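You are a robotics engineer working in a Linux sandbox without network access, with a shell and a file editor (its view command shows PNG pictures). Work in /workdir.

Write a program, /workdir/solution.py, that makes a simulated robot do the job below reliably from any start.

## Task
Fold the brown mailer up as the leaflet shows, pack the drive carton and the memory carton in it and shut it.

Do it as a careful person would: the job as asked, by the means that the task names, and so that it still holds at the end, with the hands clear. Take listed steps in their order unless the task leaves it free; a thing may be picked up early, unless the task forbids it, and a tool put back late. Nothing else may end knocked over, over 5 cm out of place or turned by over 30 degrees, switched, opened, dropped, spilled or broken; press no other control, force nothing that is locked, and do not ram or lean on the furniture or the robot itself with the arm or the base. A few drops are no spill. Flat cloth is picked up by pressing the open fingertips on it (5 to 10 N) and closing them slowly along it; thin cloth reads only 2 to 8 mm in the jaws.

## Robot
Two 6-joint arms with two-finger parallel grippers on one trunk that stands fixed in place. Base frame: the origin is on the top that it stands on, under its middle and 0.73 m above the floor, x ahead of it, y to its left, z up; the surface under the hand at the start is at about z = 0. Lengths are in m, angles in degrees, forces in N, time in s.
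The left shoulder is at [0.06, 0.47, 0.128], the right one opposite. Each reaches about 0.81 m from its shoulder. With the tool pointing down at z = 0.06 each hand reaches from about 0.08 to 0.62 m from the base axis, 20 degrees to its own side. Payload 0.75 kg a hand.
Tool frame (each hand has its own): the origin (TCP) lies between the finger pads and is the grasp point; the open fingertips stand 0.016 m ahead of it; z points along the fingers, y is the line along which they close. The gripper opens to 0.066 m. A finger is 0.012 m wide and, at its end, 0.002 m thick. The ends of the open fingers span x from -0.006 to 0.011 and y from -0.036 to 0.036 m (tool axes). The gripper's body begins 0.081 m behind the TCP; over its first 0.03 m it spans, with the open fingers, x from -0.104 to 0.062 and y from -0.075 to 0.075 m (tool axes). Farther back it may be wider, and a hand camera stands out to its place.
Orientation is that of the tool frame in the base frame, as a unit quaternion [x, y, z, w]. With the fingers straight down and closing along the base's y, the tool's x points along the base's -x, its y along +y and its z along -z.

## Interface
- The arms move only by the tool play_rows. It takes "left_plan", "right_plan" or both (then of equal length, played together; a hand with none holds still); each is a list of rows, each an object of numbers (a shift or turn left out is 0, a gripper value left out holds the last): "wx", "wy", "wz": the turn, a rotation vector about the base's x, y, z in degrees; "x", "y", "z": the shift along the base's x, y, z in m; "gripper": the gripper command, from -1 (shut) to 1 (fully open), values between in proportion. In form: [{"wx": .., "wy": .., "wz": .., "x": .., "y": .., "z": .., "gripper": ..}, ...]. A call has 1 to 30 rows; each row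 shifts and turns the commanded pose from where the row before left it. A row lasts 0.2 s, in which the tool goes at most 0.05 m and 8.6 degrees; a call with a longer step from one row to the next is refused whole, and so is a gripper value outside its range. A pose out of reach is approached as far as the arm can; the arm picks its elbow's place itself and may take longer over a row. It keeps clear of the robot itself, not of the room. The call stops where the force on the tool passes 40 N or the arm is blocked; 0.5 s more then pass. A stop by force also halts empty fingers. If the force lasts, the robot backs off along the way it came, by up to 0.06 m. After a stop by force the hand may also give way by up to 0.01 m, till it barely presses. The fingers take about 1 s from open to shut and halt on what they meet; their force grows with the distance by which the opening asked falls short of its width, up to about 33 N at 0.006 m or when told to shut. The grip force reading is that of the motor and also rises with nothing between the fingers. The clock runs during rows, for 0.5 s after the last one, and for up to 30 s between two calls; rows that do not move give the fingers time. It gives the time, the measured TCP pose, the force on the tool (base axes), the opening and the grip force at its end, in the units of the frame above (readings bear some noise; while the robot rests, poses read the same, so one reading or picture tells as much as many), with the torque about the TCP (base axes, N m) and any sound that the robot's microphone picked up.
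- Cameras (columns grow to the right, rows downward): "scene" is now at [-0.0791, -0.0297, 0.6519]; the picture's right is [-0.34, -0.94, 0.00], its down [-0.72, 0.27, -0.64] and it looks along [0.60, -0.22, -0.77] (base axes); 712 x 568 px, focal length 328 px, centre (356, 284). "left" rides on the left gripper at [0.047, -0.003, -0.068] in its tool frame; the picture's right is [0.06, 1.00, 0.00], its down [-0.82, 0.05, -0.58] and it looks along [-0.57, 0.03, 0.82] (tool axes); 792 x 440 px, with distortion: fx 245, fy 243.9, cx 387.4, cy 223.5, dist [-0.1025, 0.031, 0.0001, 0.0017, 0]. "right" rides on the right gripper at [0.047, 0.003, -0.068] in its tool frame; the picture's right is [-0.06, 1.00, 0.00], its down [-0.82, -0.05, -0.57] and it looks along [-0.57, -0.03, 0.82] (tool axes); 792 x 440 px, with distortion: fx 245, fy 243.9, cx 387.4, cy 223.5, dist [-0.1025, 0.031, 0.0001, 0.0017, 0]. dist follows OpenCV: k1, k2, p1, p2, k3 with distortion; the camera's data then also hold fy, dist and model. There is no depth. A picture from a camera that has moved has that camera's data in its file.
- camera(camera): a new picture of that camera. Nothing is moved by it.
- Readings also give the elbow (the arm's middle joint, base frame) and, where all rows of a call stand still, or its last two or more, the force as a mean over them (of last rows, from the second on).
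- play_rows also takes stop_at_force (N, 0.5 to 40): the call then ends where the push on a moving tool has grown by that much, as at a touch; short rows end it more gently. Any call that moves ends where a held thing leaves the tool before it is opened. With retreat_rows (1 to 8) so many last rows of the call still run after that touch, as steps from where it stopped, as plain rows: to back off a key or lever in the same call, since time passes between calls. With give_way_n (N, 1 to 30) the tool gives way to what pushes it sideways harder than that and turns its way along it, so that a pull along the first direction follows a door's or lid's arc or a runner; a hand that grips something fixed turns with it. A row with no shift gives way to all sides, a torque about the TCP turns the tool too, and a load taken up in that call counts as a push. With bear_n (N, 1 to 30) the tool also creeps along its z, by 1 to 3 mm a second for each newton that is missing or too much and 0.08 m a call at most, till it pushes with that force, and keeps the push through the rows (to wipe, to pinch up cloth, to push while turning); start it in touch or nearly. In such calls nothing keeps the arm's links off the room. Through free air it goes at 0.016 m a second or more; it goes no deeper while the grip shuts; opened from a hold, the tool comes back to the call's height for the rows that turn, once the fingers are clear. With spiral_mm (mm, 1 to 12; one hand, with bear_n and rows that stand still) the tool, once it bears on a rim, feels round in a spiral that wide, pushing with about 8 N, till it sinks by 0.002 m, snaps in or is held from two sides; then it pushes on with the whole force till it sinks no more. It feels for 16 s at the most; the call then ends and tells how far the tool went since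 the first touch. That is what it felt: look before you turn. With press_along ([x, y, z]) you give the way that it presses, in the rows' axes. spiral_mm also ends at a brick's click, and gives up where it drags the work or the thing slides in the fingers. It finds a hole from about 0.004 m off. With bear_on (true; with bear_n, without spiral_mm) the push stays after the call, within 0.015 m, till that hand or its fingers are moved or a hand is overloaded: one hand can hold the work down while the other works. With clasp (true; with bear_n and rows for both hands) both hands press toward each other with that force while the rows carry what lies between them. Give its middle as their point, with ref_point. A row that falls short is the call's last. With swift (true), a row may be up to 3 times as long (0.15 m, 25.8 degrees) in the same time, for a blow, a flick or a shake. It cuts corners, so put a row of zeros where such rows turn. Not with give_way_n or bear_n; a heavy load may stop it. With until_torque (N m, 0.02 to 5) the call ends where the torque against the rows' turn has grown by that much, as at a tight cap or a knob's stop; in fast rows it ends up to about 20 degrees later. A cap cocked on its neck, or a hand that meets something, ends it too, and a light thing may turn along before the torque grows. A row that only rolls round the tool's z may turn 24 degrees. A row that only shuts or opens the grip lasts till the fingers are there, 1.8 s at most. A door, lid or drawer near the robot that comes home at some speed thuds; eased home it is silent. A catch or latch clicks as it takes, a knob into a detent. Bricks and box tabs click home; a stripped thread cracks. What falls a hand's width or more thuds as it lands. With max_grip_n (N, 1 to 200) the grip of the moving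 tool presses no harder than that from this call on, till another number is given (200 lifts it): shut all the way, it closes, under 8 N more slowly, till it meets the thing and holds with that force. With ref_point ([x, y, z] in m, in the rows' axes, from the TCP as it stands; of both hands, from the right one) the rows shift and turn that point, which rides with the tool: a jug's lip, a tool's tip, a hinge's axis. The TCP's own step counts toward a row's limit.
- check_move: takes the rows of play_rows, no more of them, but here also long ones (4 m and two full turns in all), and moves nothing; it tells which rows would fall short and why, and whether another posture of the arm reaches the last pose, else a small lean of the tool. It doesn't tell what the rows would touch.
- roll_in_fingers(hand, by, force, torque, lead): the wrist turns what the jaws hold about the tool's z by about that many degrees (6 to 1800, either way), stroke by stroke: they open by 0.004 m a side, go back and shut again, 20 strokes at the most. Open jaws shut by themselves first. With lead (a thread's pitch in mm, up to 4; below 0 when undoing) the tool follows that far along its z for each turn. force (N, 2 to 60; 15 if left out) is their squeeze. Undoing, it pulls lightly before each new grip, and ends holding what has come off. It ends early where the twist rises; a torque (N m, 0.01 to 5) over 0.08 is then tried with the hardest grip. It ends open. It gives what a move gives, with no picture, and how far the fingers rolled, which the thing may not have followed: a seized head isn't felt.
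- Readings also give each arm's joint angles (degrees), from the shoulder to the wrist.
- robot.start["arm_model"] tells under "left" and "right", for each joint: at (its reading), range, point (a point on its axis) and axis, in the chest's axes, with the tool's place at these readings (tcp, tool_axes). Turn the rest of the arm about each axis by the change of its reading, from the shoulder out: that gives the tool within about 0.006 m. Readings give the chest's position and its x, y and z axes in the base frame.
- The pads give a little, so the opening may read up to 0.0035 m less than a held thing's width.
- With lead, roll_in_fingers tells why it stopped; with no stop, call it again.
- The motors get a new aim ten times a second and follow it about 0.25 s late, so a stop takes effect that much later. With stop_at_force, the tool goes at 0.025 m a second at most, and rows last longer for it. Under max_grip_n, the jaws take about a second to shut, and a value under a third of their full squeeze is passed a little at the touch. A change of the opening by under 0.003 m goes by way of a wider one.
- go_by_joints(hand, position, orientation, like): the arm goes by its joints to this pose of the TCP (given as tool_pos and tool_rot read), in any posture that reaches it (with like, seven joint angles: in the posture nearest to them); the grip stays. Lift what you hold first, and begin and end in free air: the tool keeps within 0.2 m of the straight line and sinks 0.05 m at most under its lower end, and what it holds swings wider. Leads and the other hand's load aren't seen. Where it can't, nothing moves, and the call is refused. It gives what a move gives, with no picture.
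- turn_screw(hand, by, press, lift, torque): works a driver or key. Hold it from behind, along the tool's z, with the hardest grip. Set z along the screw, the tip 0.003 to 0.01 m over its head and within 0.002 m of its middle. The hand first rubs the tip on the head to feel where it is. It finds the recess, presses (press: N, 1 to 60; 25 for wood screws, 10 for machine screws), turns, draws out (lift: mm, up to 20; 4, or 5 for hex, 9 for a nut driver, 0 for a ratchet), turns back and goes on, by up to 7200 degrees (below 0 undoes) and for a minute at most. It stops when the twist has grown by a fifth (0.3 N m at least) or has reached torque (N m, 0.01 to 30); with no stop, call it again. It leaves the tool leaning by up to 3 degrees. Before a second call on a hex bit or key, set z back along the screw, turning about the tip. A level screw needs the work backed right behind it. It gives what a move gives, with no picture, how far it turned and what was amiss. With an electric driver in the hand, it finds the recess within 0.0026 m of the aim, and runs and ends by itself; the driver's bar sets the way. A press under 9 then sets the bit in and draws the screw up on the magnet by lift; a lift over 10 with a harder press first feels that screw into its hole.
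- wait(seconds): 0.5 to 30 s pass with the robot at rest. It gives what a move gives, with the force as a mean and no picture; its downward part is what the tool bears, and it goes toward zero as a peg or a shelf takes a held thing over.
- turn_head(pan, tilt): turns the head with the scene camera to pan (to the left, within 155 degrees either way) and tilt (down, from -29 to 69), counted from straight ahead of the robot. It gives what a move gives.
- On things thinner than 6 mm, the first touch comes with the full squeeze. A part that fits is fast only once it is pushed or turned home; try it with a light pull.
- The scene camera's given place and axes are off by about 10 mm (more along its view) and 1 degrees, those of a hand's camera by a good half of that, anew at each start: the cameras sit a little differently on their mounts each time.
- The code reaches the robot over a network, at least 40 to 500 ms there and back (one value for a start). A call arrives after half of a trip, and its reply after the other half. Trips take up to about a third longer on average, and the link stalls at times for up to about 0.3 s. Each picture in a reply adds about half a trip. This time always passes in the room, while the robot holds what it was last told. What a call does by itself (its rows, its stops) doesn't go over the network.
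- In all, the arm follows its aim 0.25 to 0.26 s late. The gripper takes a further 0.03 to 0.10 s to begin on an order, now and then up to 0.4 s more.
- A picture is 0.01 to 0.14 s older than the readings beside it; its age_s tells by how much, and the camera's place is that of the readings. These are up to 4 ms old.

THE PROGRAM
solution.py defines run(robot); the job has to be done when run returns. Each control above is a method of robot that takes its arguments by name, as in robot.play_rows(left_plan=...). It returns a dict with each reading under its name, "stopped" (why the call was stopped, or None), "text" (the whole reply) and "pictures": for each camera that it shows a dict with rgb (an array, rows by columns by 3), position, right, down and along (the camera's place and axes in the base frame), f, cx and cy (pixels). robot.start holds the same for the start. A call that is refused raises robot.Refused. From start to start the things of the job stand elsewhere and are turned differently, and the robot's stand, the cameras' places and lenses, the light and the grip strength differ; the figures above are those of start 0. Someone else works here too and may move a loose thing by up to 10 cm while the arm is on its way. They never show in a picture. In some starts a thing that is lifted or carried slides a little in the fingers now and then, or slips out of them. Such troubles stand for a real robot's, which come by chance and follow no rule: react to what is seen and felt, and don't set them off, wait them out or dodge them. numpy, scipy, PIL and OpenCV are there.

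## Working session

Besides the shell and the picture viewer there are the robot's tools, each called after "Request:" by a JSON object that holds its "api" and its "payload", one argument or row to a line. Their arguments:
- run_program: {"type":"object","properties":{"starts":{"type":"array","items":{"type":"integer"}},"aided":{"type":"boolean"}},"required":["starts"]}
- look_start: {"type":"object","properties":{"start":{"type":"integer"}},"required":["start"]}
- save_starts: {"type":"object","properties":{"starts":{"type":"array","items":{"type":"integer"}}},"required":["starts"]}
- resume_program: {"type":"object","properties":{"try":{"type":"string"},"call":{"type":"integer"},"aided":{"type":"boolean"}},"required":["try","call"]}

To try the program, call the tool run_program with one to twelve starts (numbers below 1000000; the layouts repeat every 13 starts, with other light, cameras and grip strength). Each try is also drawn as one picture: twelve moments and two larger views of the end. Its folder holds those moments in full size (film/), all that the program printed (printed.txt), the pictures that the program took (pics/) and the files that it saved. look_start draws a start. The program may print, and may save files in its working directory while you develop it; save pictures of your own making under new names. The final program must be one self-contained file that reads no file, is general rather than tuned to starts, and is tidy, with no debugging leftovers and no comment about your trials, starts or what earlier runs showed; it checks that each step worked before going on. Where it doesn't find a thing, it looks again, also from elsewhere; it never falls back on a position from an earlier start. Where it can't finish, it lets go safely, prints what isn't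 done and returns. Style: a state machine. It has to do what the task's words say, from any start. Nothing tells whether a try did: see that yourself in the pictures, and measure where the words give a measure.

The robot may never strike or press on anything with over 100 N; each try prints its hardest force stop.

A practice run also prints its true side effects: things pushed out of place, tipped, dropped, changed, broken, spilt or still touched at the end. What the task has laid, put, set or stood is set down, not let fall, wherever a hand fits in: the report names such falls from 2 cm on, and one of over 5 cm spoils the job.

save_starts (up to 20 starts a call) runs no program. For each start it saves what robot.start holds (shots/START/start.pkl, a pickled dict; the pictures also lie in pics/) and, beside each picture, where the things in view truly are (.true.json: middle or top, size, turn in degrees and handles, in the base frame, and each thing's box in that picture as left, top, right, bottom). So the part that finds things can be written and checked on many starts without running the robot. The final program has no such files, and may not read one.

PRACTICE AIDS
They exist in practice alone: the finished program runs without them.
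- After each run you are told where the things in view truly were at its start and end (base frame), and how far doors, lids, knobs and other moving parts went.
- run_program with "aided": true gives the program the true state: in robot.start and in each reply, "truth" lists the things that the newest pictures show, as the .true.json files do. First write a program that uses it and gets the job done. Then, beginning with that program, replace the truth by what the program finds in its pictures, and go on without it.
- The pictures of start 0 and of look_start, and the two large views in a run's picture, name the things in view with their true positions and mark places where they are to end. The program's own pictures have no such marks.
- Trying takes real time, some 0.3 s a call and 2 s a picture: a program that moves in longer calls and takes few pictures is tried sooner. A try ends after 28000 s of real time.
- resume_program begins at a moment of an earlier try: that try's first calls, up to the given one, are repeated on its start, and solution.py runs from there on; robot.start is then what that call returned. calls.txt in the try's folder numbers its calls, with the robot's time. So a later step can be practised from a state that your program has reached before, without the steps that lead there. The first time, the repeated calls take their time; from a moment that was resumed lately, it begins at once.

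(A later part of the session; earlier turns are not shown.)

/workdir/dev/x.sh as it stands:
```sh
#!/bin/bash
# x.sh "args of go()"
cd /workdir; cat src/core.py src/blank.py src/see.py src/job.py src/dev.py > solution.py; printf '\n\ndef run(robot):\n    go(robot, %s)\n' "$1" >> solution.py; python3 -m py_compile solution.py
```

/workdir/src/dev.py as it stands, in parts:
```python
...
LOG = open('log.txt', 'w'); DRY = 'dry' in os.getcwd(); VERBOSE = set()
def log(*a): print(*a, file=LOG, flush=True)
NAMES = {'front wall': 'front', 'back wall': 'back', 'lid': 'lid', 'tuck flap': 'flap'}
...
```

```bash
cd /workdir; cat src/see.py
```

```text
# ---------------------------------------------------------------- seeing

WAYS = 12      # so many directions of edges are told apart


@lru_cache(maxsize=None)
def edge_filters(size, width):
    """Spectra of filters, one for each direction: the real part answers to a line, the other to a step."""
    v, u = np.meshgrid(*(np.fft.fftfreq(count, width / count) for count in size), indexing="ij")
    filters = []
    for angle in np.arange(WAYS) * np.pi / WAYS:
        along, across = u * np.cos(angle) + v * np.sin(angle), v * np.cos(angle) - u * np.sin(angle)
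        bell = np.exp(-np.minimum(across ** 2 / 2 + along ** 2 / 12, 50))
        step, line = bell * np.sin(1.6 * across), bell * np.cos(1.6 * across)
        step -= 0.5 * bell * across * (step * across).sum() / (bell * across ** 2).sum()
        line -= bell * line.sum() / bell.sum()
        filters.append(fft2(np.complex64(line / np.abs(line).sum() + 1j * step / np.abs(step).sum())))
    return filters


def camera_of(picture):
    axes = np.c_[picture["right"], picture["down"], picture["along"]]
    return pose(picture["position"], Rotation.from_matrix(axes).as_matrix())


class View:
    """A picture, with maps of how well an edge of card in each direction would explain each pixel."""

    def __init__(self, picture):
        self.picture, self.rgb = picture, picture["rgb"]
        self.given = self.camera = camera_of(picture)
        logs = np.log(self.rgb.astype(np.float32) + 6)
        light, warmth = (logs[..., 0] + logs[..., 1]) / 2, logs[..., 0] - logs[..., 2]
        soft_light, soft_warmth = cv2.GaussianBlur(light, (0, 0), 1), cv2.GaussianBlur(warmth, (0, 0), 1)
        warm = soft_warmth > 0.55 * np.percentile(soft_warmth, 85)
        dark = soft_light < np.median(light[warm]) - np.where(warm, 1.1, 0.55)
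        hidden = cv2.dilate(cv2.morphologyEx(np.uint8(dark), cv2.MORPH_OPEN, np.ones((3, 3))), np.ones((9, 9))) > 0
        bare = cv2.dilate(np.uint8(warm), np.ones((3, 3))) == 0
        width = 1.7 if "dist" in picture else 1.2
        size = tuple(next_fast_len(count) for count in light.shape)
        light, warmth = fft2(light, size), fft2(warmth, size)
        energy = np.array([np.sqrt(np.abs(ifft2(light * fine)) ** 2 + ifft2(warmth * coarse).imag ** 2)
                           for fine, coarse in zip(edge_filters(size, width), edge_filters(size, 1.7 * width))])
        energy = energy[:, :warm.shape[0], :warm.shape[1]]
        self.hidden = np.pad(hidden[5:-5, 5:-5], 5, constant_values=True)
        usual = np.median(energy[:, ::3, ::3][:, (warm & ~self.hidden)[::3, ::3]])
        self.energy = np.uint8(np.minimum(energy * (8 / usual * ~(self.hidden | bare)).astype(np.float32), 255))
        self.maps = {}

    def worth(self, blur):
        """Log odds of an edge within so many pixels, in 64ths and from -2 on."""
        if blur not in self.maps:
            odds = np.uint8(128 + 64 * np.log(np.clip(np.arange(256) / (16 + 0.8 * blur), 0.6, 4)))
            layers = [cv2.LUT(cv2.dilate(layer, np.ones((blur // 2 * 2 + 1,) * 2)), odds) for layer in self.energy]
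            self.maps[blur] = np.array([cv2.GaussianBlur(np.where(self.hidden, np.uint8(128), layer), (0, 0), 0.5 + 0.6 * blur)
                                        for layer in layers])
        return self.maps[blur]

    def project(self, points):
        """Pixels of points given in the camera's frame."""
        picture = self.picture
        depth = np.maximum(points[..., 2], 1e-3)
        x, y = points[..., 0] / depth, points[..., 1] / depth
        if "dist" in picture:
            k1, k2, p1, p2 = map(float, picture["dist"][:4])
            square = x * x + y * y
            radial = 1 + k1 * square + k2 * square ** 2
            x, y = (x * radial + 2 * p1 * x * y + p2 * (square + 2 * x * x),
                    y * radial + 2 * p2 * x * y + p1 * (square + 2 * y * y))
        return np.stack([picture["f"] * x + picture["cx"], picture.get("fy", picture["f"]) * y + picture["cy"]], -1)

    def on_level(self, pixels, height):
        """Where on a level plane the pixels lie; far away for those above the horizon."""
        picture = self.picture
        lens = np.array([[picture["f"], 0, picture["cx"]], [0, picture.get("fy", picture["f"]), picture["cy"]], [0, 0, 1]])
        rays = cv2.undistortPoints(pixels[:, None], lens, np.array(picture.get("dist", np.zeros(5)), float))[:, 0]
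        rays = np.c_[rays, np.ones(len(rays))] @ self.camera[:3, :3].T
        return self.camera[:2, 3] + rays[:, :2] * (height - self.camera[2, 3]) / np.minimum(rays[:, 2:], -1e-3)


class Sketch:
    """The edges that one view should show, and how they move with the unknowns."""

    def __init__(self, view, models, steps):
        """models: the shape and the camera's pose as they stand, then after a step in each unknown."""
        self.view = view
        shape, camera = models[0]
        seen, spots = edges_seen(shape, camera[:3, 3])

        def in_camera(frames, camera, spots):
            frames = (np.linalg.inv(camera) @ frames)[PIECE_PANEL[seen]]
            return np.einsum("nij,nj->ni", frames[:, :3, :3], spots) + frames[:, :3, 3]

        frames = frames_of(shape)
        points = in_camera(frames, camera, spots)
        pixels = view.project(points)
        along = view.project(in_camera(frames, camera, spots + 0.005 * PIECE_ALONG[seen])) - pixels
        length = np.linalg.norm(along, axis=1)
        size = np.array(view.rgb.shape[1::-1])
        keep = (points[:, 2] > 0.03) & (length > 0.8) & (np.abs(pixels - size / 2) < size / 2 + 30).all(1)
        moved = [in_camera(frames if other is shape else frames_of(other), eye, spots) for other, eye in models[1:]]
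        self.slopes = np.float32((np.reshape(moved, (len(moved), len(points), 3)) - points)[:, keep] / steps)
        self.points, self.panels = np.float32(points[keep]), PIECE_PANEL[seen][keep]
        along = along[keep] / length[keep, None]
        self.across = along[:, ::-1] * [-1, 1]
        self.ways = np.round(np.arctan2(along[:, 1], along[:, 0]) / np.pi * WAYS).astype(int) % WAYS

    def pixels(self, changes):
        return self.view.project(self.points + np.tensordot(np.float32(changes), self.slopes, 1))

    def worth(self, changes, blur):
        """How well each piece fits the picture after each of the changes."""
        maps = self.view.worth(blur)
        u, v = np.moveaxis(np.clip(self.pixels(changes) + 0.5, 0, np.float32(maps.shape[:0:-1]) - 1).astype(int), -1, 0)
        return maps[self.ways, v, u] / np.float32(64) - 2

    def nearest_edges(self, reach):
        """For each piece the strongest edge within reach, in pixels across it, and a weight for it."""
        offsets = np.arange(-reach - 1, reach + 1.1)
        spots = self.view.project(self.points)[:, None] + offsets[:, None] * self.across[:, None]
        profile = np.zeros(spots.shape[:2])
        for way in set(self.ways):
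            u, v = np.moveaxis(spots[self.ways == way], -1, 0)
            profile[self.ways == way] = map_coordinates(self.view.energy[way], [v, u], float, order=1) / 8
        low, peak, high = profile[:, :-2], profile[:, 1:-1], profile[:, 2:]
        is_peak = (peak >= low) & (peak >= high) & (np.minimum(low, high) > 0)
        best = np.arange(len(peak)), (is_peak * np.minimum(peak, 8) / (1 + (offsets[1:-1] / reach) ** 2)).argmax(1)
        low, peak, high = low[best], peak[best], high[best]
        shift = offsets[1:-1][best[1]] + 0.5 * (low - high) / np.minimum(low - 2 * peak + high, -1e-6)
        return shift * is_peak[best], is_peak[best] * np.clip((peak - 1.5) / 3, 0, 1)


def sketches(views, model, values):
    """model(values) gives the shape and the camera's pose for each view; values count standard deviations."""
    step = 0.02
    models = [model(values)] + [model(values + step * unit) for unit in np.eye(len(values))]
    return [Sketch(view, [each[index] for each in models], step) for index, view in enumerate(views)]


def search(views, model, values, blurs, width=1.0, count=1500):
    """Evolves a crowd of guesses toward the values that fit the pictures best."""
    random = np.random.default_rng(0)
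    scatter = width * np.eye(len(values))
    for blur in blurs:
        drawn, origin = sketches(views, model, values), values
        for _ in range(3):
            crowd = values + random.standard_normal((count, len(values))) @ scatter
            worth = sum(sketch.worth(crowd - origin, blur).sum(1) for sketch in drawn) - (crowd ** 2).sum(1)
            best = crowd[np.argsort(-worth)[:count // 40]]
            weights = np.log(len(best) + 1) - np.log(np.arange(len(best)) + 1)
            values = weights @ best / weights.sum()
            spread = np.cov((best - values).T).reshape(scatter.shape)
            scatter = np.linalg.cholesky(0.75 * spread + 0.25 * scatter.T @ scatter).T
    return values


def refine(views, model, values, reaches=(3, 2, 2), extra=None):
    """Draws the model onto the nearest edges."""
    for reach in reaches:
        slopes, shifts, weights = [], [], []
        for sketch in sketches(views, model, values):
            shift, weight = sketch.nearest_edges(reach)
            moves = sketch.pixels(0.1 * np.eye(len(values))) - sketch.view.project(sketch.points)
            slopes.append((moves * sketch.across).sum(2).T / 0.1)
            shifts.append(shift)
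            weights.append(weight)
        if extra:
            shifts.append(-extra(values))
            slopes.append(np.transpose([extra(values + 0.1 * unit) + shifts[-1] for unit in np.eye(len(values))]) / 0.1)
            weights.append(np.full(len(shifts[-1]), 30.0))
        slopes, shifts, weights = map(np.concatenate, (slopes, shifts, weights))
        change = np.zeros(len(values))
        for _ in range(8):
            trust = 0.5 * weights / (1 + ((shifts - slopes @ change) / (0.4 * reach)) ** 2)
            normal = slopes.T @ (trust[:, None] * slopes) + np.eye(len(values))
            change = np.linalg.solve(normal, slopes.T @ (trust * shifts) - values)
        values = values + change
    return values


def evidence(views, shape, blur=0):
    """The log odds of each piece of a shape that the views should show."""
    worth = np.concatenate([Sketch(view, [(shape, view.camera)], 1).worth(np.zeros(0), blur) for view in views])
    return worth[worth != 0]


def agreement(views, shape):
    """About 1 where the views show the shape, and near 0 where they do not."""
    worth = evidence(views, shape)
    return worth.sum() / max(len(worth), 40)


def fit_shape(views, shape, spread, blurs=(7, 4, 3, 2)):
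    """The shape near the given one that fits the views; spread tells how far each measure may be off."""
    def varied(values):
        return {**shape, **{name: shape.get(name, 0) + value * spread[name] for name, value in zip(spread, values)}}

    def model(values):
        other = varied(values)
        return [(other, view.camera) for view in views]

    start = np.zeros(len(spread))
    fits = [refine(views, model, values) for values in (start, search(views, model, start, blurs, 1.3),
                                                       search(views, model, start, blurs[2:], 0.7))]
    return varied(max(fits, key=lambda values: evidence(views, varied(values)).sum() - (values ** 2).sum()))


def hunt_shape(views, shape, reach, swing):
    """The likeliest places of a shape anywhere within reach (mm) and swing (degrees) of the given one."""
    steps = np.arange(-reach, reach + 1, 7.0)
    shifts = np.array([(x, y) for x in steps for y in steps])
    found = []
    for yaw in shape["yaw"] + np.arange(-swing, swing + 1, 3.0):
        turned = {**shape, "yaw": yaw}
        models = [turned, {**turned, "x": shape["x"] + 1}, {**turned, "y": shape["y"] + 1}]
        worth = sum(Sketch(view, [(each, view.camera) for each in models], 1).worth(shifts, 3).sum(1) for view in views)
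        x, y = shifts[worth.argmax()]
        found.append((worth.max(), {**turned, "x": shape["x"] + x, "y": shape["y"] + y}))
    return [each for _, each in sorted(found, key=lambda pair: -pair[0])[:3]]


def find_carton(view, carton, heights):
    """The frame of a carton's foot, x along it, from its colour; None if the view does not show it whole."""
    hue, saturation, value = np.moveaxis(cv2.cvtColor(cv2.GaussianBlur(view.rgb, (0, 0), 0.8), cv2.COLOR_RGB2HSV), -1, 0)
    mask = np.uint8((np.abs(hue.astype(int) - carton.hue) < 20) & (saturation > 95) & (value > 35))
    v, u = np.nonzero(cv2.morphologyEx(mask, cv2.MORPH_OPEN, np.ones((2, 2))))
    if len(u) < 40:
        return None
    points = view.on_level(np.c_[u, v] - 0.5, heights + carton.height / 2000)
    points = points[np.linalg.norm(points - [0.25, -0.1], axis=1) < 0.5]
    for reach in (0.1, 0.075):
        if len(points) < 40:
            return None
        points = points[np.linalg.norm(points - np.median(points, 0), axis=1) < reach]
    middle, size, yaw = cv2.minAreaRect(np.float32(points * 1000))
    if not (-6 < max(size) - carton.length < 22 and -8 < min(size) - carton.width < 22):
        return None
    return pose((0, 0, heights)) @ on_table(*np.divide(middle, 1000), yaw + 90 * (size[1] > size[0]))


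def nudge(values, shift, degrees):
    """A small move, from six values that count so many mm and degrees."""
    return pose(values[:3] * shift / 1000, spin(np.radians(values[3:6] * degrees)))


def fingertip_corners(views):
    """Pixels of the two corners of each open fingertip."""
    light = np.median([view.rgb.max(2) for view in views], 0).astype(np.float32)
    light = cv2.resize(light, None, fx=4, fy=4)[400:1040, 800:2340]
    dark = np.uint8(light < np.mean(np.percentile(light, [10, 70])))
    fingers = sorted(cv2.findContours(dark, cv2.RETR_EXTERNAL, cv2.CHAIN_APPROX_NONE)[0], key=cv2.contourArea)[-2:]
    if len(fingers) < 2:
        raise Failed("the fingertips do not show in the hand's pictures")
    corners = []
    for finger, inward in zip(sorted(fingers, key=lambda finger: finger[:, 0, 0].mean()), (1, -1)):
        finger = finger[:, 0] + [800, 400]
        corners += [finger[np.argmax(finger @ [0.45 * inward, -1])], finger[np.argmax(finger @ [inward, 0.1])]]
    return (np.array(corners) + 0.5) / 4 - 0.5


class Eyes:
    """The three cameras, and what is known of their errors."""
    FINGERTIPS = np.array([(x, y, 0.016) for y in (-0.033, 0.033) for x in (0.008, -0.002)])

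    def __init__(self, rig):
        self.rig = rig
        self.mounts = {hand: np.linalg.inv(arm.reading) @ camera_of(rig.robot.start["pictures"][hand])
                       for hand, arm in rig.arms.items()}
        self.errors = {name: np.eye(4) for name in ("scene", *HANDS)}

    def view(self, name):
        view = View(self.rig.call("camera", camera=name)["pictures"][name])
        view.name = name
        if name in HANDS:
            arm = self.rig.arms[name]
            view.joints = arm.solve(view.given @ np.linalg.inv(self.mounts[name]), arm.read_joints)
        view.camera = self.camera(view, {hand: arm.offset for hand, arm in self.rig.arms.items()}, self.errors)
        return view

    def camera(self, view, offsets, errors):
        if view.name not in HANDS:
            return view.given @ errors[view.name]
        tool = self.rig.arms[view.name].chain(view.joints + offsets[view.name])[0]
        return tool @ self.mounts[view.name] @ errors[view.name]

    def calibrate(self, views, blank):
        """Finds the errors of joints and cameras from views of the flat blank, and gives its place."""
        def unpack(values):
            shape = {name: blank[name] + value * size for name, value, size in zip(("x", "y", "yaw"), values, (12, 12, 2))}
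            offsets = {hand: np.radians(part * [1, 1, 1, 2, 2, 3.5]) for hand, part in zip(HANDS, values[3:15].reshape(2, 6))}
            errors = {name: nudge(part, size, size / 9) for name, part, size in zip(self.errors, values[15:].reshape(3, 6), (9, 5, 5))}
            return shape, offsets, errors

        def model(values):
            shape, offsets, errors = unpack(values)
            return [(shape, self.camera(view, offsets, errors)) for view in views]

        def fingertip_misses(values):
            errors = unpack(values)[2]
            return np.ravel([view.project(apply(np.linalg.inv(self.mounts[hand] @ errors[hand]), self.FINGERTIPS)) - pixels
                             for hand, (view, pixels) in fingertips.items()])

        def misses(values):
            apart = [np.linalg.inv(found) @ np.linalg.inv(box_of(shape)) @ camera for found, (shape, camera) in zip(alone, model(values))]
            return np.r_[np.ravel([np.r_[each[:3, 3] / 0.002, spin_of(each[:3, :3]) / 0.007] for each in apart]),
                         fingertip_misses(values), values / 2]

        by_hand = {hand: [view for view in views if view.name == hand] for hand in HANDS}
        fingertips = {hand: (own[0], fingertip_corners(own)) for hand, own in by_hand.items()}
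        alone = [np.linalg.inv(box_of(blank)) @ self.register(view, blank) for view in views]
        values = least_squares(misses, np.zeros(33), loss="cauchy", f_scale=2, ftol=1e-3).x
        values = refine(views, model, values, (5, 3, 2, 2), fingertip_misses)
        shape, offsets, self.errors = unpack(values)
        for hand, arm in self.rig.arms.items():
            arm.offset = offsets[hand]
            arm.aim = arm.joints
        for view in views:
            view.camera = self.camera(view, offsets, self.errors)
        return shape

    @staticmethod
    def register(view, shape):
        """Where the camera must be for one view to show the shape."""
        blurs, degrees = ((20, 12, 7, 4), 2.5) if view.name in HANDS else ((5, 3), 0.7)

        def model(values):
            return [(shape, view.camera @ nudge(values, 9, degrees))]

        values = refine([view], model, search([view], model, np.zeros(6), blurs))
        view.maps.clear()
        return model(values)[0][1]
```

```bash
cd /workdir; cat src/job.py
```

```text
# ---------------------------------------------------------------- the job
# Places are in mm here. They are written for the left side of the box and mirrored for the right.

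HAND = {1: "left", -1: "right"}
MIRROR = np.diag([1.0, -1, 1, 1])
Carton = namedtuple("Carton", "name hue length width height place")
CARTONS = (Carton("drive carton", 108, 104, 54, 18, 30), Carton("memory carton", 65, 88, 46, 17, -35))
PLACE = {"x": 6, "y": 6, "yaw": 2}                              # how far a mailer on the table may be off
HELD = {"x": 7, "y": 6, "yaw": 3, "tilt": 3, "lift": 1.5, "roll": 1, "front": 3, "back": 4, "lid": 1.5}


def placed(position, rotation, point=TIP):
    """The pose of a hand that has a point of its own at the position."""
    return pose(np.asarray(position, float) / 1000 - rotation @ point, rotation)


def mirrored(frame, side):
    return frame if side > 0 else MIRROR @ frame @ MIRROR


def fingertip(which, opening=OPEN):
    return TIP + [0, which * (opening / 2 + 0.001), 0]


def backed(tool, distance):
    return tool @ pose((0, 0, -distance / 1000))


def spot(panel, angles, point):
    """Where a point of the flat blank gets to when the creases are folded."""
    return apply(folded(panel, angles), np.asarray(point, float) / 1000) * 1000


def apart(a, b):
    """How far, at the most, the corners of two box frames lie from each other."""
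    corners = np.array([(0.06, 0.1, 0), (-0.06, -0.1, 0), (0.06, -0.1, 0)])
    return np.linalg.norm(apply(a, corners) - apply(b, corners), axis=1).max() * 1000


def require(condition, problem):
    if not condition:
        raise Failed(problem)


class Job:
    """A state machine: each state is a method that checks its own work and names the next state."""

    def __init__(self, robot):
        self.rig = Rig(robot)
        self.arms = self.rig.arms
        self.eyes = Eyes(self.rig)
        self.shape = {"x": 280, "y": 40, "yaw": 0}      # what is known of the mailer
        self.side = -1                                  # the side that is being built
        self.holder = None                              # the hand that holds the mailer
        self.clicks = Counter()
        self.to_pack = list(CARTONS)
        self.failures = Counter()

    def run(self, state="survey"):
        while state != "done":
            state = self.step(state)

    def step(self, state):
        try:
            return getattr(self, state)()
        except Failed as failure:
            print(f"{state}: {failure}")
            return "done"

    # ------------------------------------------------------------ tools of the states

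    @property
    def box(self):
        return box_of(self.shape)

    def at(self, side, position, rotation, point=TIP):
        return self.box @ mirrored(placed(position, rotation, point), side)

    def over(self, side, position, heading, dip, point=TIP):
        """Like at, but heading and dip count from the table, however the box is tipped."""
        tipped = (turn(Z, -self.shape["yaw"]) @ self.box)[:3, :3]
        return self.at(side, position, mirrored(pose(rotation=tipped), side)[:3, :3].T @ pointing(heading, dip), point)

    @staticmethod
    def parked(side):
        return mirrored(placed((270, 300, 190), pointing(-40, 80)), side)

    def park(self, *sides):
        self.rig.move({HAND[side]: self.parked(side) for side in sides}, speed=0.2)

    def look(self, spread, expect=None, hands=(), scan=None):
        """Brings what is known of the mailer up to date; tells how far it lay from where it was thought to."""
        views = [self.eyes.view(name) for name in ("scene", *hands)]
        guess = {**self.shape, **(expect or {})}
        shape = fit_shape(views, guess, spread)
        if agreement(views, shape) < 0.7:
            others = [fit_shape(views, other, {**spread, **PLACE}) for other in hunt_shape(views[:1], guess, 120, 30)]
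            shape = max([shape, *others], key=lambda each: evidence(views, each).sum())
        for name, angles in (scan or {}).items():
            shape[name] = max(angles, key=lambda angle: evidence(views, {**shape, name: angle}, 2).sum())
        if scan:
            shape = fit_shape(views, shape, {**spread, **dict.fromkeys(scan, 3)})
        self.fit = agreement(views, shape)
        require(self.fit > 0.45, "the mailer is not seen")
        self.shape = shape
        return apart(box_of(guess), self.box)

    def approach(self, paths, spread=PLACE, **options):
        """Brings hands to their places by the mailer and makes sure that it still lies there."""
        self.rig.place(paths(), **{"tolerance": 0.003, **options})
        shifted = self.look(spread)
        require(shifted < 20, "the mailer has been moved")
        if shifted > 2:
            self.rig.place({hand: path[-1] if isinstance(path, list) else path for hand, path in paths().items()}, tolerance=0.003)

    def hold(self, side, panel):
        """Notes how a hand holds a panel."""
        self.holder, self.held_panel = HAND[side], panel
        self.posture = {name: self.shape.get(name, 0) for name in ("x", "y", "yaw", "tilt", "roll", "lift", "front")}
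        self.grasp = np.linalg.inv(self.box @ folded(panel, self.shape)) @ self.arms[self.holder].tool

    def carry(self, speed=0.1, **goal):
        """The holder leads the mailer into another posture."""
        start, self.posture = self.posture, {**self.posture, "roll": 0, **goal}
        postures = [{name: start[name] + share * (self.posture[name] - start[name]) for name in start}
                    for share in np.linspace(0, 1, 5)[1:]]
        path = [box_of(posture) @ folded(self.held_panel, posture) @ self.grasp for posture in postures]
        self.rig.move({self.holder: path}, speed, free=False, hold=1)
        self.shape.update(self.posture, lift=max(self.posture["lift"], 0))

    # ------------------------------------------------------------ states

    def survey(self):
        """Finds the blank, and from its pictures the errors of the cameras and the joints."""
        self.rig.move({HAND[side]: self.parked(side) for side in HAND}, speed=0.2, grip=dict.fromkeys(HANDS, OPEN))
        for pan, tilt in ((0, 60), (0, 50), (-20, 58), (20, 58)):
            self.rig.call("turn_head", pan=pan, tilt=tilt)
            scene = self.eyes.view("scene")
            blank = hunt_shape([scene], {"x": 280, "y": 40, "yaw": 0}, 180, 66)[0]
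            scene.camera = self.eyes.register(scene, blank)
            if agreement([scene], blank) > 0.7:
                break
        else:
            raise Failed("the flat mailer is not found")
        views = [scene]
        for position, bearing in (((220, 230, 150), (-60, 50, -80)), ((320, 100, 100), (-10, 90, -70)),
                                  ((370, 230, 140), (-130, 55, -80)), ((360, 220, 140), (-90, 45, 30)),
                                  ((170, 90, 150), (-80, 55, 40)), ((230, 210, 110), (-30, 50, 100))):
            self.rig.move({HAND[side]: mirrored(placed(position, pointing(*bearing)), side) for side in HAND}, speed=0.2, hold=1)
            views += [self.eyes.view(hand) for hand in HANDS]
        self.park(1, -1)
        self.shape = self.eyes.calibrate(views, blank)
        require(np.median([agreement([view], self.shape) for view in views]) > 0.6, "the pictures of the blank disagree")
        return "align"

    def align(self):
        """Slides the blank under two fingertips to where both arms work best."""
        goal = {"x": 255, "y": 65, "yaw": 15}

        def tips(shape, height):
            return {HAND[side]: box_of(shape) @ placed((0, side * 84, height), pointing(-side * 80 - 0.7 * shape["yaw"], 62))
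                    for side in HAND}

        self.look(PLACE)
        for _ in range(6):
            off = {name: goal[name] - self.shape[name] for name in goal}
            if max(abs(off["x"]), abs(off["y"]), 2 * abs(off["yaw"])) < 13:
                return "lift_ear"
            self.approach(lambda: tips(self.shape, 25), grip=dict.fromkeys(HANDS, 0))
            beyond = {name: goal[name] + np.clip(0.3 * off[name], -6, 6) for name in goal}
            self.rig.move(tips(self.shape, -2), speed=0.04)
            self.rig.move(tips(beyond, -2), speed=0.05, free=False)
            self.rig.move(tips(beyond, 25), speed=0.05, free=False)
            self.look({"x": 12, "y": 12, "yaw": 4}, goal)
        raise Failed("the blank does not slide")

    def lift_ear(self):
        """The right hand pins the blank; a left fingertip bears on the edge of the front ear and raises it."""
        ear, lower = ("front ear", 1), fingertip(1)
        pin, rod = pointing(90, 55, 90), pointing(-149, 66, -90)
        edge, outward = np.array([112.0, 137, 0]), np.array([*cos_sin(31), 0])
        self.rig.move({"right": self.at(1, (-40, -60, 60), pin), "left": self.at(1, (90, 170, 80), pointing(-120, 75, -45))},
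                      grip={"left": OPEN, "right": 0})
        self.rig.move({"right": self.at(1, (-35, 40, 30), pin), "left": self.at(1, edge + 12 * outward + 50 * Z, rod, lower)})
        for _ in range(4):
            self.approach(lambda: {"right": self.at(1, (-33, 50, 20), pin), "left": self.at(1, edge + 10 * outward + 12 * Z, rod, lower)})
            radial = (apply(self.box, edge / 1000) - self.arms["left"].points[0]) * [1, 1, 0] @ self.box[:3, :3]
            radial /= np.linalg.norm(radial)
            push = -24 * (outward - 0.6 * (outward @ radial) * radial)
            self.rig.move({"right": self.at(1, (-33, 45, -15), pin), "left": self.at(1, edge + 10 * outward - 8 * Z, rod, lower)}, speed=0.04)
            self.rig.move({"left": self.at(1, edge + push - 5 * Z, rod, lower)}, speed=0.04, free=False)
            self.rig.move({"left": [self.at(1, spot(ear, {ear: angle, "front": angle / 4}, edge) + push, rod, lower)
                                    for angle in (15, 30, 42)]}, speed=0.03, free=False)
            self.rig.move({"left": self.at(1, edge + 20 * outward + 35 * Z, rod, lower), "right": self.at(1, (-33, 45, 20), pin)},
                          speed=0.06, free=False)
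            self.look({**PLACE, "front": 1}, hands=["left"], scan={ear: range(0, 50, 3)})
            if self.shape[ear] > 14:
                return "raise_front"
        raise Failed("the front ear does not come off the table")

    def raise_front(self):
        """The left hand slips a finger under the raised ear, grips it and creases the front wall by it."""
        ear, lower, pin = ("front ear", 1), fingertip(1), pointing(90, 55, 90)
        grasp = placed((88, 105, HALF), pointing(-120, 0, -90))
        scoop = (folded(ear, {ear: 58}) @ grasp)[:3, :3]

        def by_ear(front):
            return self.box @ folded(ear, {ear: min(80, 58 + 0.4 * front), "front": front}) @ grasp

        self.rig.place({"left": [self.at(1, (112, 165, 30), scoop, lower), self.at(1, (105, 160, 6), scoop, lower)],
                        "right": self.at(1, (0, -15, 20), pin)}, tolerance=0.003)
        self.rig.move({"right": self.at(1, (0, -20, -15), pin)}, speed=0.05)
        self.rig.move({"left": [self.at(1, (98, 135, 5), scoop, lower), self.at(1, (87, 102, 8), scoop, lower)]}, speed=0.05)
        self.rig.move({"left": by_ear(0)}, speed=0.025, grip={"left": 0}, free=False, hold=4)
        require(self.arms["left"].opening > 0.001, "the front ear is not gripped")
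        self.rig.move({"left": [by_ear(front) for front in (15, 30, 45, 60, 72, 85)]}, speed=0.06, free=False, hold=3)
        self.rig.move({"left": by_ear(55)}, speed=0.06, free=False)
        self.rig.move({}, grip={"left": 0.03}, hold=3)
        self.rig.move({"left": backed(by_ear(55), 70)}, speed=0.08, free=False)
        self.rig.move({"right": self.at(1, (0, -25, 40), pin)}, speed=0.06, free=False)
        self.rig.move({"right": self.at(1, (-40, -190, 130), pointing(40, 70)), "left": self.at(1, (80, 130, 120), pointing(-90, 85))})
        self.look({**PLACE, "front": 6, ear: 6}, {"front": 44, ear: 46}, scan={"front": range(0, 70, 4)})
        require(self.shape["front"] > 25, "the front wall does not stay up")
        return "grip_front"

    def grip_front(self):
        """The left hand takes the front wall upright between its jaws; it holds the mailer by it from now on."""
        hand = pointing(-90, 72)
        astride = lambda: self.at(1, (86, 45, 4), hand)
        self.approach(lambda: {"left": [backed(astride(), 85), backed(astride(), 50)]}, grip={"left": OPEN})
        self.rig.move({"left": astride()}, speed=0.06)
        self.rig.move({"left": self.at(1, (57, 45, 4), hand)}, speed=0.025, grip={"left": 0}, free=False, hold=4)
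        require(0.001 < self.arms["left"].opening < 0.004, "the front wall is not gripped")
        self.look({**PLACE, "front": 1}, {"front": 90})
        self.hold(1, "front")
        return "raise_back"

    def raise_back(self):
        """The right hand pins the back wall while the left tips the floor up and over against it."""
        pin = pointing(-30, 50, -30)
        self.carry(x=349, y=60, yaw=0)
        self.look(HELD)
        flat = dict(self.shape)
        self.rig.place({"right": [self.at(-1, (-114, 130, 90), pin), self.at(-1, (-114, 80, 20), pin)]}, grip={"right": 0}, tolerance=0.003)
        self.rig.move({"right": self.at(-1, (-112, 82, -12), pin)}, speed=0.04)
        self.carry(tilt=50, front=50)
        self.carry(tilt=95, front=30, lift=-8)
        self.rig.move({"right": [box_of(flat) @ mirrored(placed(position, pin), -1)
                                 for position in ((-118, 84, 10), (-170, 140, 20), (-150, 230, 90))]}, speed=0.08, free=False)
        self.carry(tilt=122, lift=-10)
        self.carry(tilt=60, front=50, lift=0, x=369)
        self.carry(tilt=0, front=90)
        self.carry(x=299)
        self.look({**HELD, "back": 3}, {"back": 53}, scan={"back": range(0, 80, 2)})
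        require(self.shape["back"] > 40, "the back wall does not stay up")
        return "fold_ears"

    def fold_ears(self):
        """The free hand pushes the two ears of its side far round, so that they stay about square."""
        side = self.side
        hand = HAND[side]
        for name, wall, way in (("back ear", "back", -1), ("front ear", "front", 1))[::side]:
            def tip(angle, reach=38):
                return spot((name, 1), {wall: self.shape[wall], (name, 1): angle}, (way * 96, 95 + reach, -3))

            def finger(angle):
                if way > 0:
                    return pointing(-90, 45, -90)
                return pointing(-100 - (self.shape["back"] > 70) * 25 * np.clip(angle / 90, 0, 1), 42, -90)

            for _ in range(3):
                if self.shape.get((name, side), 0) > 62:
                    break
                self.rig.place({hand: [self.at(side, tip(-25, 75) + 15 * Z, finger(0)), self.at(side, tip(-25), finger(0))]},
                               tolerance=0.004, grip={hand: 0})
                self.rig.place({hand: [self.at(side, tip(angle), finger(angle)) for angle in range(0, 151, 30)]}, speed=0.08, tolerance=0.004)
< truncated lines 279-280 >
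...and], scan={(name, side): range(0, 100, 4)})
            require(self.shape[name, side] > 62, f"the {hand} {name} does not stay folded")
        self.rig.move({hand: self.at(side, (40, 250, 120), pointing(-90, 70))})
        return "lay_back"

    def lay_back(self):
        """Tips the mailer onto its back wall: the table then keeps that wall square."""
        if self.side < 0:
            self.carry(tilt=66, front=60, lift=-2, x=419)
            self.carry(tilt=90, front=90, lift=-6)
        else:
            self.carry(tilt=86, lift=-4, x=399)
        self.look(HELD, {"back": 88})
        for _ in range(2):
            if self.shape["tilt"] > 87:
                break
            self.carry(0.03, x=self.posture["x"] - 2 * (90 - self.shape["tilt"]))
            self.look(HELD, {"x": self.shape["x"] + 2 * (90 - self.shape["tilt"]), "tilt": 89})
        require(self.shape["back"] > 81, "the back wall is not square")
        return "raise_side"

    def raise_side(self):
        """A fingertip sweeps the side wall up against the ears."""
        side = self.side
        hand = HAND[side]

        def behind(angle, reach):
            cos, sin = cos_sin(angle)
            return 37, 98 + reach * cos + 6 * sin, HALF + reach * sin - 6 * cos

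        self.rig.place({hand: [self.over(side, (100, 220, 40), -100, 60), self.over(side, (100, 260, -30), -115, 60),
                               self.over(side, (35, 200, -25), -115, 60)]}, grip={hand: 0}, tolerance=0.004)
        self.rig.move({hand: [self.over(side, behind(angle, reach), heading, dip) for angle, reach, heading, dip in (
            (0, 100, -115, 60), (20, 100, -115, 60), (40, 100, -115, 60), (60, 95, -105, 50), (88, 85, -105, 50))]}, speed=0.06, free=False)
        self.rig.move({hand: self.over(side, (35, 175, 70), -100, 55)})
        self.look({**HELD, ("outer", side): 6}, {("outer", side): 52, ("front ear", side): 87, ("back ear", side): 87},
                  scan={("outer", side): range(0, 90, 4)})
        require(self.shape["outer", side] > 30, f"the {hand} side wall does not stay up")
        return "roll_inner"

    def span(self, outer, inner, x=-5, dip=22):
        """The pose and opening that put the working hand's fingertips at two (y, z) places in the box."""
        gap = np.subtract(outer, inner)
        opening = (np.hypot(*gap) - 2) / 1000
        return self.over(self.side, (x, *inner), np.degrees(np.arctan2(gap[1], gap[0])), dip, fingertip(-1, opening)), opening

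    def stroke(self, spans, exact=False, **options):
        hand = HAND[self.side]
        poses, openings = map(list, zip(*spans))
        if exact:
            self.rig.place({hand: poses}, grip={hand: openings}, **options)
        else:
            self.rig.move({hand: poses}, grip={hand: openings}, free=False, **options)

    def roll_inner(self):
        """One finger keeps the outer wall upright while the other rolls the inner wall over and down to its slots."""
        side = self.side
        hand, outer, top, inner = HAND[side], ("outer", side), ("top", side), ("inner", side)
        spread = {**HELD, outer: 3, top: 8, inner: 8}
        clicks = self.rig.clicks
        self.stroke([(self.over(side, position, heading, dip), 0.05) for position, heading, dip in (
            ((20, 190, 40), -95, 55), ((20, 200, 40), -70, 68), ((0, 200, 40), -35, 55))]
                    + [self.span((212, 26), (172, 58), dip=30)], exact=True, tolerance=0.003)
        self.stroke([self.span((174, 39), (135, 72), dip=27), self.span((139, 45), (102, 81))], speed=0.06)
        self.look(spread, {outer: 89, top: 4, inner: 3, ("front ear", side): 90, ("back ear", side): 90})
        self.stroke([self.span((122, 48), (85, 84)), self.span((102, 50), (64, 85)), self.span((100, 46), (54, 72))], speed=0.04)
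        self.look(spread, {top: 60, inner: 13})
        self.stroke([self.span((100, 38), (54, 56)), self.span((100, 25), (63, 35), -12, 26)], speed=0.04)
        self.look(spread, {top: 80, inner: 40})
        self.stroke([self.span((101, 12), (76, 12), -18, 28)], exact=True, speed=0.04, tolerance=0.002)
        self.stroke([self.span((101, 22), (84, 22), -18, 28), self.span((101, 32), (88.5, 32), -18, 28)], speed=0.015)
        self.look(spread, {outer: 90, top: 78, inner: 100})
        if self.rig.clicks < clicks + 2:
            self.seat_tabs()
        self.clicks[side] += self.rig.clicks - clicks
        self.shape.update({outer: 90, top: 80, inner: 100})
        return "hand_over" if side < 0 else "set_down"

    def seat_tabs(self):
        """Squeezes the double wall, then leans on it with a light grip: its foot swings over the slots."""
        hand = HAND[self.side]
        self.rig.move({}, grip={hand: 0}, hold=5)
        self.rig.move({}, grip={hand: 0}, hold=5, max_grip_n=10)
        upright, pivot = self.arms[hand].tool, apply(self.box, (0, self.side * 0.094, 0.045))
        self.rig.move({hand: [turn(self.side * self.box[:3, 0], angle, pivot) @ upright for angle in (5, 10, 15, 19)]},
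                      speed=0.02, hold=2, free=False)
        self.rig.move({hand: upright}, grip={hand: 0.02}, hold=3, free=False, max_grip_n=200)

    def hand_over(self):
        """The right hand takes the finished right wall, and stands the mailer up for its left side."""
        self.rig.place({"right": self.over(-1, (-10, 94.5, 14), 0, 30)}, grip={"right": 0.024}, speed=0.06)
        self.rig.move({}, grip={"right": 0}, hold=5)
        require(0.006 < self.arms["right"].opening < 0.012, "the right wall is not double")
        self.rig.move({}, grip={"left": 0.04}, hold=3)
        self.rig.move({"left": backed(self.arms["left"].goal, 80)}, speed=0.08)
        self.rig.move({"left": self.over(1, (90, 200, 110), -40, 55)}, grip={"left": 0})
        self.look(HELD)
        self.hold(-1, "floor")
        self.carry(tilt=0, lift=-2, x=309, y=40, yaw=0)
        self.look(HELD)
        self.side = 1
        return "fold_ears"

    def set_down(self):
        """Stands the folded box on the table and lets go of it."""
        self.rig.move({"left": backed(self.arms["left"].goal, 60)}, speed=0.08, grip={"left": 0.02})
        self.rig.move({"left": self.over(1, (60, 230, 100), -50, 55)}, grip={"left": 0})
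        self.look(HELD)
        self.hold(-1, "floor")
        self.carry(tilt=0, lift=-3, x=255, y=0, yaw=0)
        self.rig.move({}, grip={"right": 0.024}, hold=3)
        self.rig.move({"right": backed(self.arms["right"].goal, 80)}, speed=0.06)
        self.rig.move({"right": self.at(-1, (60, 200, 150), pointing(-60, 75))})
        self.holder = None
        self.look({"x": 10, "y": 8, "yaw": 3, "back": 2, "front": 1}, {"lift": 0, "roll": 0, "tilt": 0, "back": 85, "front": 84, "lid": 0})
        return "press_tabs"

    def press_tabs(self):
        """Presses down each side wall whose tabs have not been heard to click."""
        for side, hand in HAND.items():
            for x in (30, 15):
                if self.clicks[side] >= 2:
                    break
                clicks, finger = self.rig.clicks, pointing(-90, 80)
                self.approach(lambda: {hand: [self.at(side, (60, 170, 130), finger), self.at(side, (x, 93, 110), finger),
                                              self.at(side, (x, 93, 76), finger)]}, grip={hand: 0}, tolerance=0.0015)
                self.rig.move({hand: self.at(side, (x, 93, 50), finger)}, speed=0.03, hold=2)
                self.rig.move({hand: [self.at(side, (x, 93, 100), finger), self.at(side, (60, 200, 150), finger)]}, speed=0.08, free=False)
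                self.clicks[side] += self.rig.clicks - clicks
            require(self.clicks[side] >= 2, f"the tabs of the {hand} wall do not click")
        return "pack"

    def pack(self):
        """The right hand sets the next carton down in the box."""
        carton, down = self.to_pack[0], pointing(0, 90)
        self.park(1, -1)
        self.look({**PLACE, "back": 2})
        place = self.locate(carton, "scene")
        for height in (130, 60, 60, 60):
            self.rig.place({"right": place @ placed((15, 0, height), down)}, grip={"right": OPEN})
            before, place = place, self.locate(carton, "right")
            if height < 100 and apart(before, place) < 12:
                break
        self.rig.place({"right": place @ placed((15, 0, 30), down)})
        self.rig.move({"right": place @ placed((15, 0, 6), down)}, speed=0.06)
        self.rig.move({}, grip={"right": 0}, hold=5)
        gripped = lambda: abs(self.arms["right"].opening * 1000 + 2 - carton.width) < 4
        require(gripped(), f"the {carton.name} is not gripped")
        inside = lambda x, z: self.at(1, (x, carton.place, z), down)
        self.rig.move({"right": [place @ placed((15, 0, 120), down), self.at(1, (40, -150, 125), pointing(25, 90))]})
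        self.approach(lambda: {"right": [inside(30, 100), inside(15, 82)]}, tolerance=0.0015)
        require(gripped(), f"the {carton.name} has slipped out")
        self.rig.move({"right": inside(15, 40)}, speed=0.05)
        self.rig.place({"right": inside(13, 12)}, speed=0.05)
        self.rig.move({}, grip={"right": carton.width / 1000 + 0.006}, hold=4)
        self.rig.move({"right": [inside(15, 50), inside(30, 110)]}, speed=0.08)
        self.look(PLACE)
        self.rig.move({"right": self.at(-1, (40, 170, 150), pointing(-30, 80))})
        self.to_pack.pop(0)
        return "pack" if self.to_pack else "fold_wings"

    def locate(self, carton, camera):
        place = find_carton(self.eyes.view(camera), carton, 0.004)
        require(place is not None, f"the {carton.name} is not seen")
        return place @ turn(Z, 180 * (abs((yaw_of(place) - 30 + 180) % 360 - 180) > 90))

    def on_wing(self, side, wing, lid, back, reach=31):
        cos, sin = cos_sin(10)
        grasp = placed((-197, 86.8 + reach, HALF), np.array([[sin, 0, cos], [cos, 0, -sin], [0, 1, 0]]))
        return self.box @ mirrored(folded(("wing", 1), {"back": back, "lid": lid, ("wing", 1): wing}) @ grasp, side)

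    def fold_wings(self):
        """Each hand grips a wing of the lid and folds it; together they lead the wings into the box."""
        self.park(1, -1)
        self.look({**PLACE, "back": 2, "lid": 1})
        back = lambda: self.shape["back"] + self.shape["lid"]
        self.approach(lambda: {HAND[side]: [backed(self.on_wing(side, 0, 0, back(), 60), 110), backed(self.on_wing(side, 0, 0, back()), 45)]
                               for side in HAND}, grip=dict.fromkeys(HANDS, 0.04))
        self.rig.place({HAND[side]: self.on_wing(side, 0, 0, back()) for side in HAND}, speed=0.08, tolerance=0.003)
        self.rig.move({}, grip=dict.fromkeys(HANDS, 0), hold=5)
        require(min(arm.opening for arm in self.arms.values()) > 0.001, "the lid's wings are not gripped")
        self.shape.update(x=232, y=0, yaw=0)
        for rows, speed in ((((0, 0, back()), (25, 0, 84), (50, 0, 84), (72, 0, 84), (94, 0, 84)), 0.08),
                            (((94, 20, 88), (93, 35, 88), (91, 55, 88)), 0.06)):
            self.rig.move({HAND[side]: [self.on_wing(side, *row) for row in rows] for side in HAND}, speed, free=False, hold=1)
        self.look({**PLACE, "back": 1, "lid": 4}, {"back": 87, "lid": 57, ("wing", 1): 88, ("wing", -1): 88})
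        require(self.shape["lid"] > 48, "the wings do not go into the box")
        return "fold_flap"

    def leave_wing(self, side):
        hand = HAND[side]
        self.rig.move({}, grip={hand: 0.036}, hold=3)
        behind = backed(self.arms[hand].goal, 38)
        self.rig.move({hand: behind}, speed=0.06, free=False)
        self.rig.move({hand: pose(side * 0.07 * self.box[:3, 1]) @ behind})

    def on_lid(self, lid, gap):
        return self.at(-1, spot("lid", {"back": 87, "lid": lid}, (-167, 0, -gap)), pointing(-70, 55))

    def fold_flap(self):
        """The left hand creases the tuck flap, while the right keeps the lid half shut."""
        cos, sin = cos_sin(15)
        grasp = placed((-274, 69, HALF), np.array([[cos, 0, -sin], [-sin, 0, -cos], [0, 1, 0]]))

        def on_flap(flap, lid):
            return self.box @ folded("flap", {"back": 87, "lid": lid, "flap": flap}) @ grasp

        lid = self.shape["lid"] + self.shape["back"] - 87
        self.leave_wing(1)
        self.rig.place({"left": [self.at(1, (70, 190, 160), pointing(-130, 30)), backed(on_flap(0, lid), 80), backed(on_flap(0, lid), 40)]},
                       grip={"left": 0.05}, tolerance=0.003)
        self.rig.place({"left": on_flap(0, lid)}, speed=0.08, tolerance=0.003)
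        self.rig.move({}, grip={"left": 0}, hold=5)
        require(self.arms["left"].opening > 0.001, "the tuck flap is not gripped")
        self.leave_wing(-1)
        self.rig.place({"right": [self.at(-1, (60, 170, 190), pointing(-120, 55)), self.on_lid(lid, 70), self.on_lid(lid, 12)]}, grip={"right": 0})
        self.rig.place({"right": self.on_lid(53, 1)}, speed=0.04)
        self.rig.move({"left": [on_flap(flap, 53) for flap in (20, 40, 60, 75, 88)]}, speed=0.08, free=False, hold=1)
        self.rig.move({"left": [on_flap(flap, 53) for flap in (65, 48)]}, speed=0.08, free=False)
        self.rig.move({}, grip={"left": 0.04}, hold=3)
        self.rig.move({"left": backed(on_flap(48, 53), 45)}, speed=0.08)
        self.look({**PLACE, "lid": 3, "flap": 6}, {"lid": 52, "flap": 43})
        require(self.shape["flap"] > 25, "the tuck flap does not stay creased")
        return "shut_lid"

    def shut_lid(self):
        """A left fingertip steers the flap in behind the front wall as the right lowers the lid."""
        finger, press = pointing(-130, 42), pointing(-100, 40)

        def by_flap(flap, lid, reach, gap=2.5):
            return self.at(1, spot("flap", {"back": 87, "lid": lid, "flap": flap}, (-236.3 - reach, 0, -gap)), finger)

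        self.rig.place({"left": [self.at(1, (70, 110, 190), pointing(-110, 30)), by_flap(45, 53, 46, 40), by_flap(45, 53, 46, 14)]},
                       grip={"left": 0}, tolerance=0.003)
        self.rig.place({"left": [by_flap(flap, 53, 47) for flap in (45, 65, 85, 106)]}, speed=0.06, tolerance=0.003)
        self.look({**PLACE, "lid": 3, "flap": 4}, {"lid": 55, "flap": 97})
        self.rig.place({"left": by_flap(108, 66, 44), "right": self.on_lid(66, 0)}, speed=0.03, tolerance=0.003)
        self.rig.move({"left": by_flap(100, 75, 28), "right": self.on_lid(76, -3)}, speed=0.03, free=False, hold=1)
        self.rig.place({"left": [by_flap(90, 73, 20, 15), self.at(1, (70, 60, 135), finger), self.at(1, (40, 60, 115), press)]}, tolerance=0.004)
        self.rig.move({"left": self.at(1, (42, 60, 58), press)}, speed=0.04, hold=3)
        self.rig.move({"left": self.at(1, (42, 60, 100), press), "right": self.at(-1, (-25, 0, 110), pointing(-70, 55))}, speed=0.05, free=False)
        self.park(1, -1)
        self.look({**PLACE, "lid": 5}, {"lid": 93, "flap": 84})
        require(self.shape["lid"] > 85, "the lid does not stay shut")
        return "done"
```

```bash
cd /workdir; sed -i 's/^def log(\*a): print(\*a, file=LOG, flush=True)/def log(*a): LOG.write(" ".join(map(str, a)) + "\\n"); LOG.flush()/' src/dev.py; sed -n 278,281p src/job.py; dev/x.sh ""; time python3 dev/dry.py
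```

```text
                self.rig.place({hand: [self.at(side, tip(angle), finger(angle)) for angle in range(0, 151, 30)]}, speed=0.08, tolerance=0.004)
                self.rig.move({hand: [self.at(side, tip(100), finger(100)), self.at(side, (way * 25, 170, 50), finger(0))]}, speed=0.1, free=False)
                self.look(HELD, {(name, side): 75}, hands=[hand], scan={(name, side): range(0, 100, 4)})
            require(self.shape[name, side] > 62, f"the {hand} {name} does not stay folded")
12 WARN align+16 left pitch 13
32 WARN grip_front+5 l.cam/l.fe
33 WARN grip_front+6 l.cam/l.fe
36 WARN raise_back+7 right body low 10
58 WARN roll_inner+11 gap 9 L.d405/R.f+ row 9/10
59 WARN roll_inner+13 gap 2 L.d405/R.rail row 3/6
60 WARN roll_inner+15 gap 1 L.d405/R.rail row 2/5
61 WARN roll_inner+16 gap 3 L.d405/R.rail row 5/8
62 WARN seat_tabs+3 gap 4 L.d405/R.rail row 0/5
63 WARN seat_tabs+4 gap 4 L.d405/R.rail row 0/5
64 WARN seat_tabs+6 gap 2 L.d405/R.rail row 2/10
65 WARN seat_tabs+8 gap 3 L.d405/R.rail row 1/6
66 WARN hand_over+2 gap 4 L.d405/R.rail row 0/2
67 WARN hand_over+3 gap 4 L.d405/R.rail row 0/5
68 WARN hand_over+5 gap 4 L.d405/R.rail row 0/3
69 WARN hand_over+6 gap 12 L.d405/R.rail row 0/5
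72 WARN fold_ears+16 l.rail/l.w
73 WARN fold_ears+18 l.cam/l.w l.rail/l.w
84 WARN roll_inner+6 left pitch 10
85 WARN roll_inner+9 left limit [  66.    5.  155. -153.   50.  170.]
92 WARN seat_tabs+6 gap 11 L.rail/R.rail row 7/10
93 WARN seat_tabs+8 gap 19 L.rail/R.rail row 0/6
140 WARN fold_wings+7 gap 17 L.d405/R.d405 row 2/3
141 WARN fold_wings+8 gap 17 L.d405/R.d405 row 0/5
142 WARN fold_wings+13 gap 9 L.d405/R.d405 row 4/23
143 WARN fold_wings+13 gap 14 L.rail/R.rail row 5/16
145 WARN leave_wing+4 left limit [  43.   52.   51.   46.  123. -129.]
151 WARN leave_wing+4 right limit [  43.   52.   51.   46.  123. -129.]
160 WARN shut_lid+9 l.rail/Flap
161 WARN shut_lid+11 gap 19 L.d405/R.d405 row 3/4
162 WARN shut_lid+12 r.rail/Lid gap 20 L.d405/R.d405 row 0/3
164 WARN shut_lid+14 gap 16 L.d405/R.d405 row 5/11
165 WARN shut_lid+15 gap 17 L.d405/R.d405 row 4/5

real	0m17.960s
user	0m18.059s
sys	0m0.100s
```

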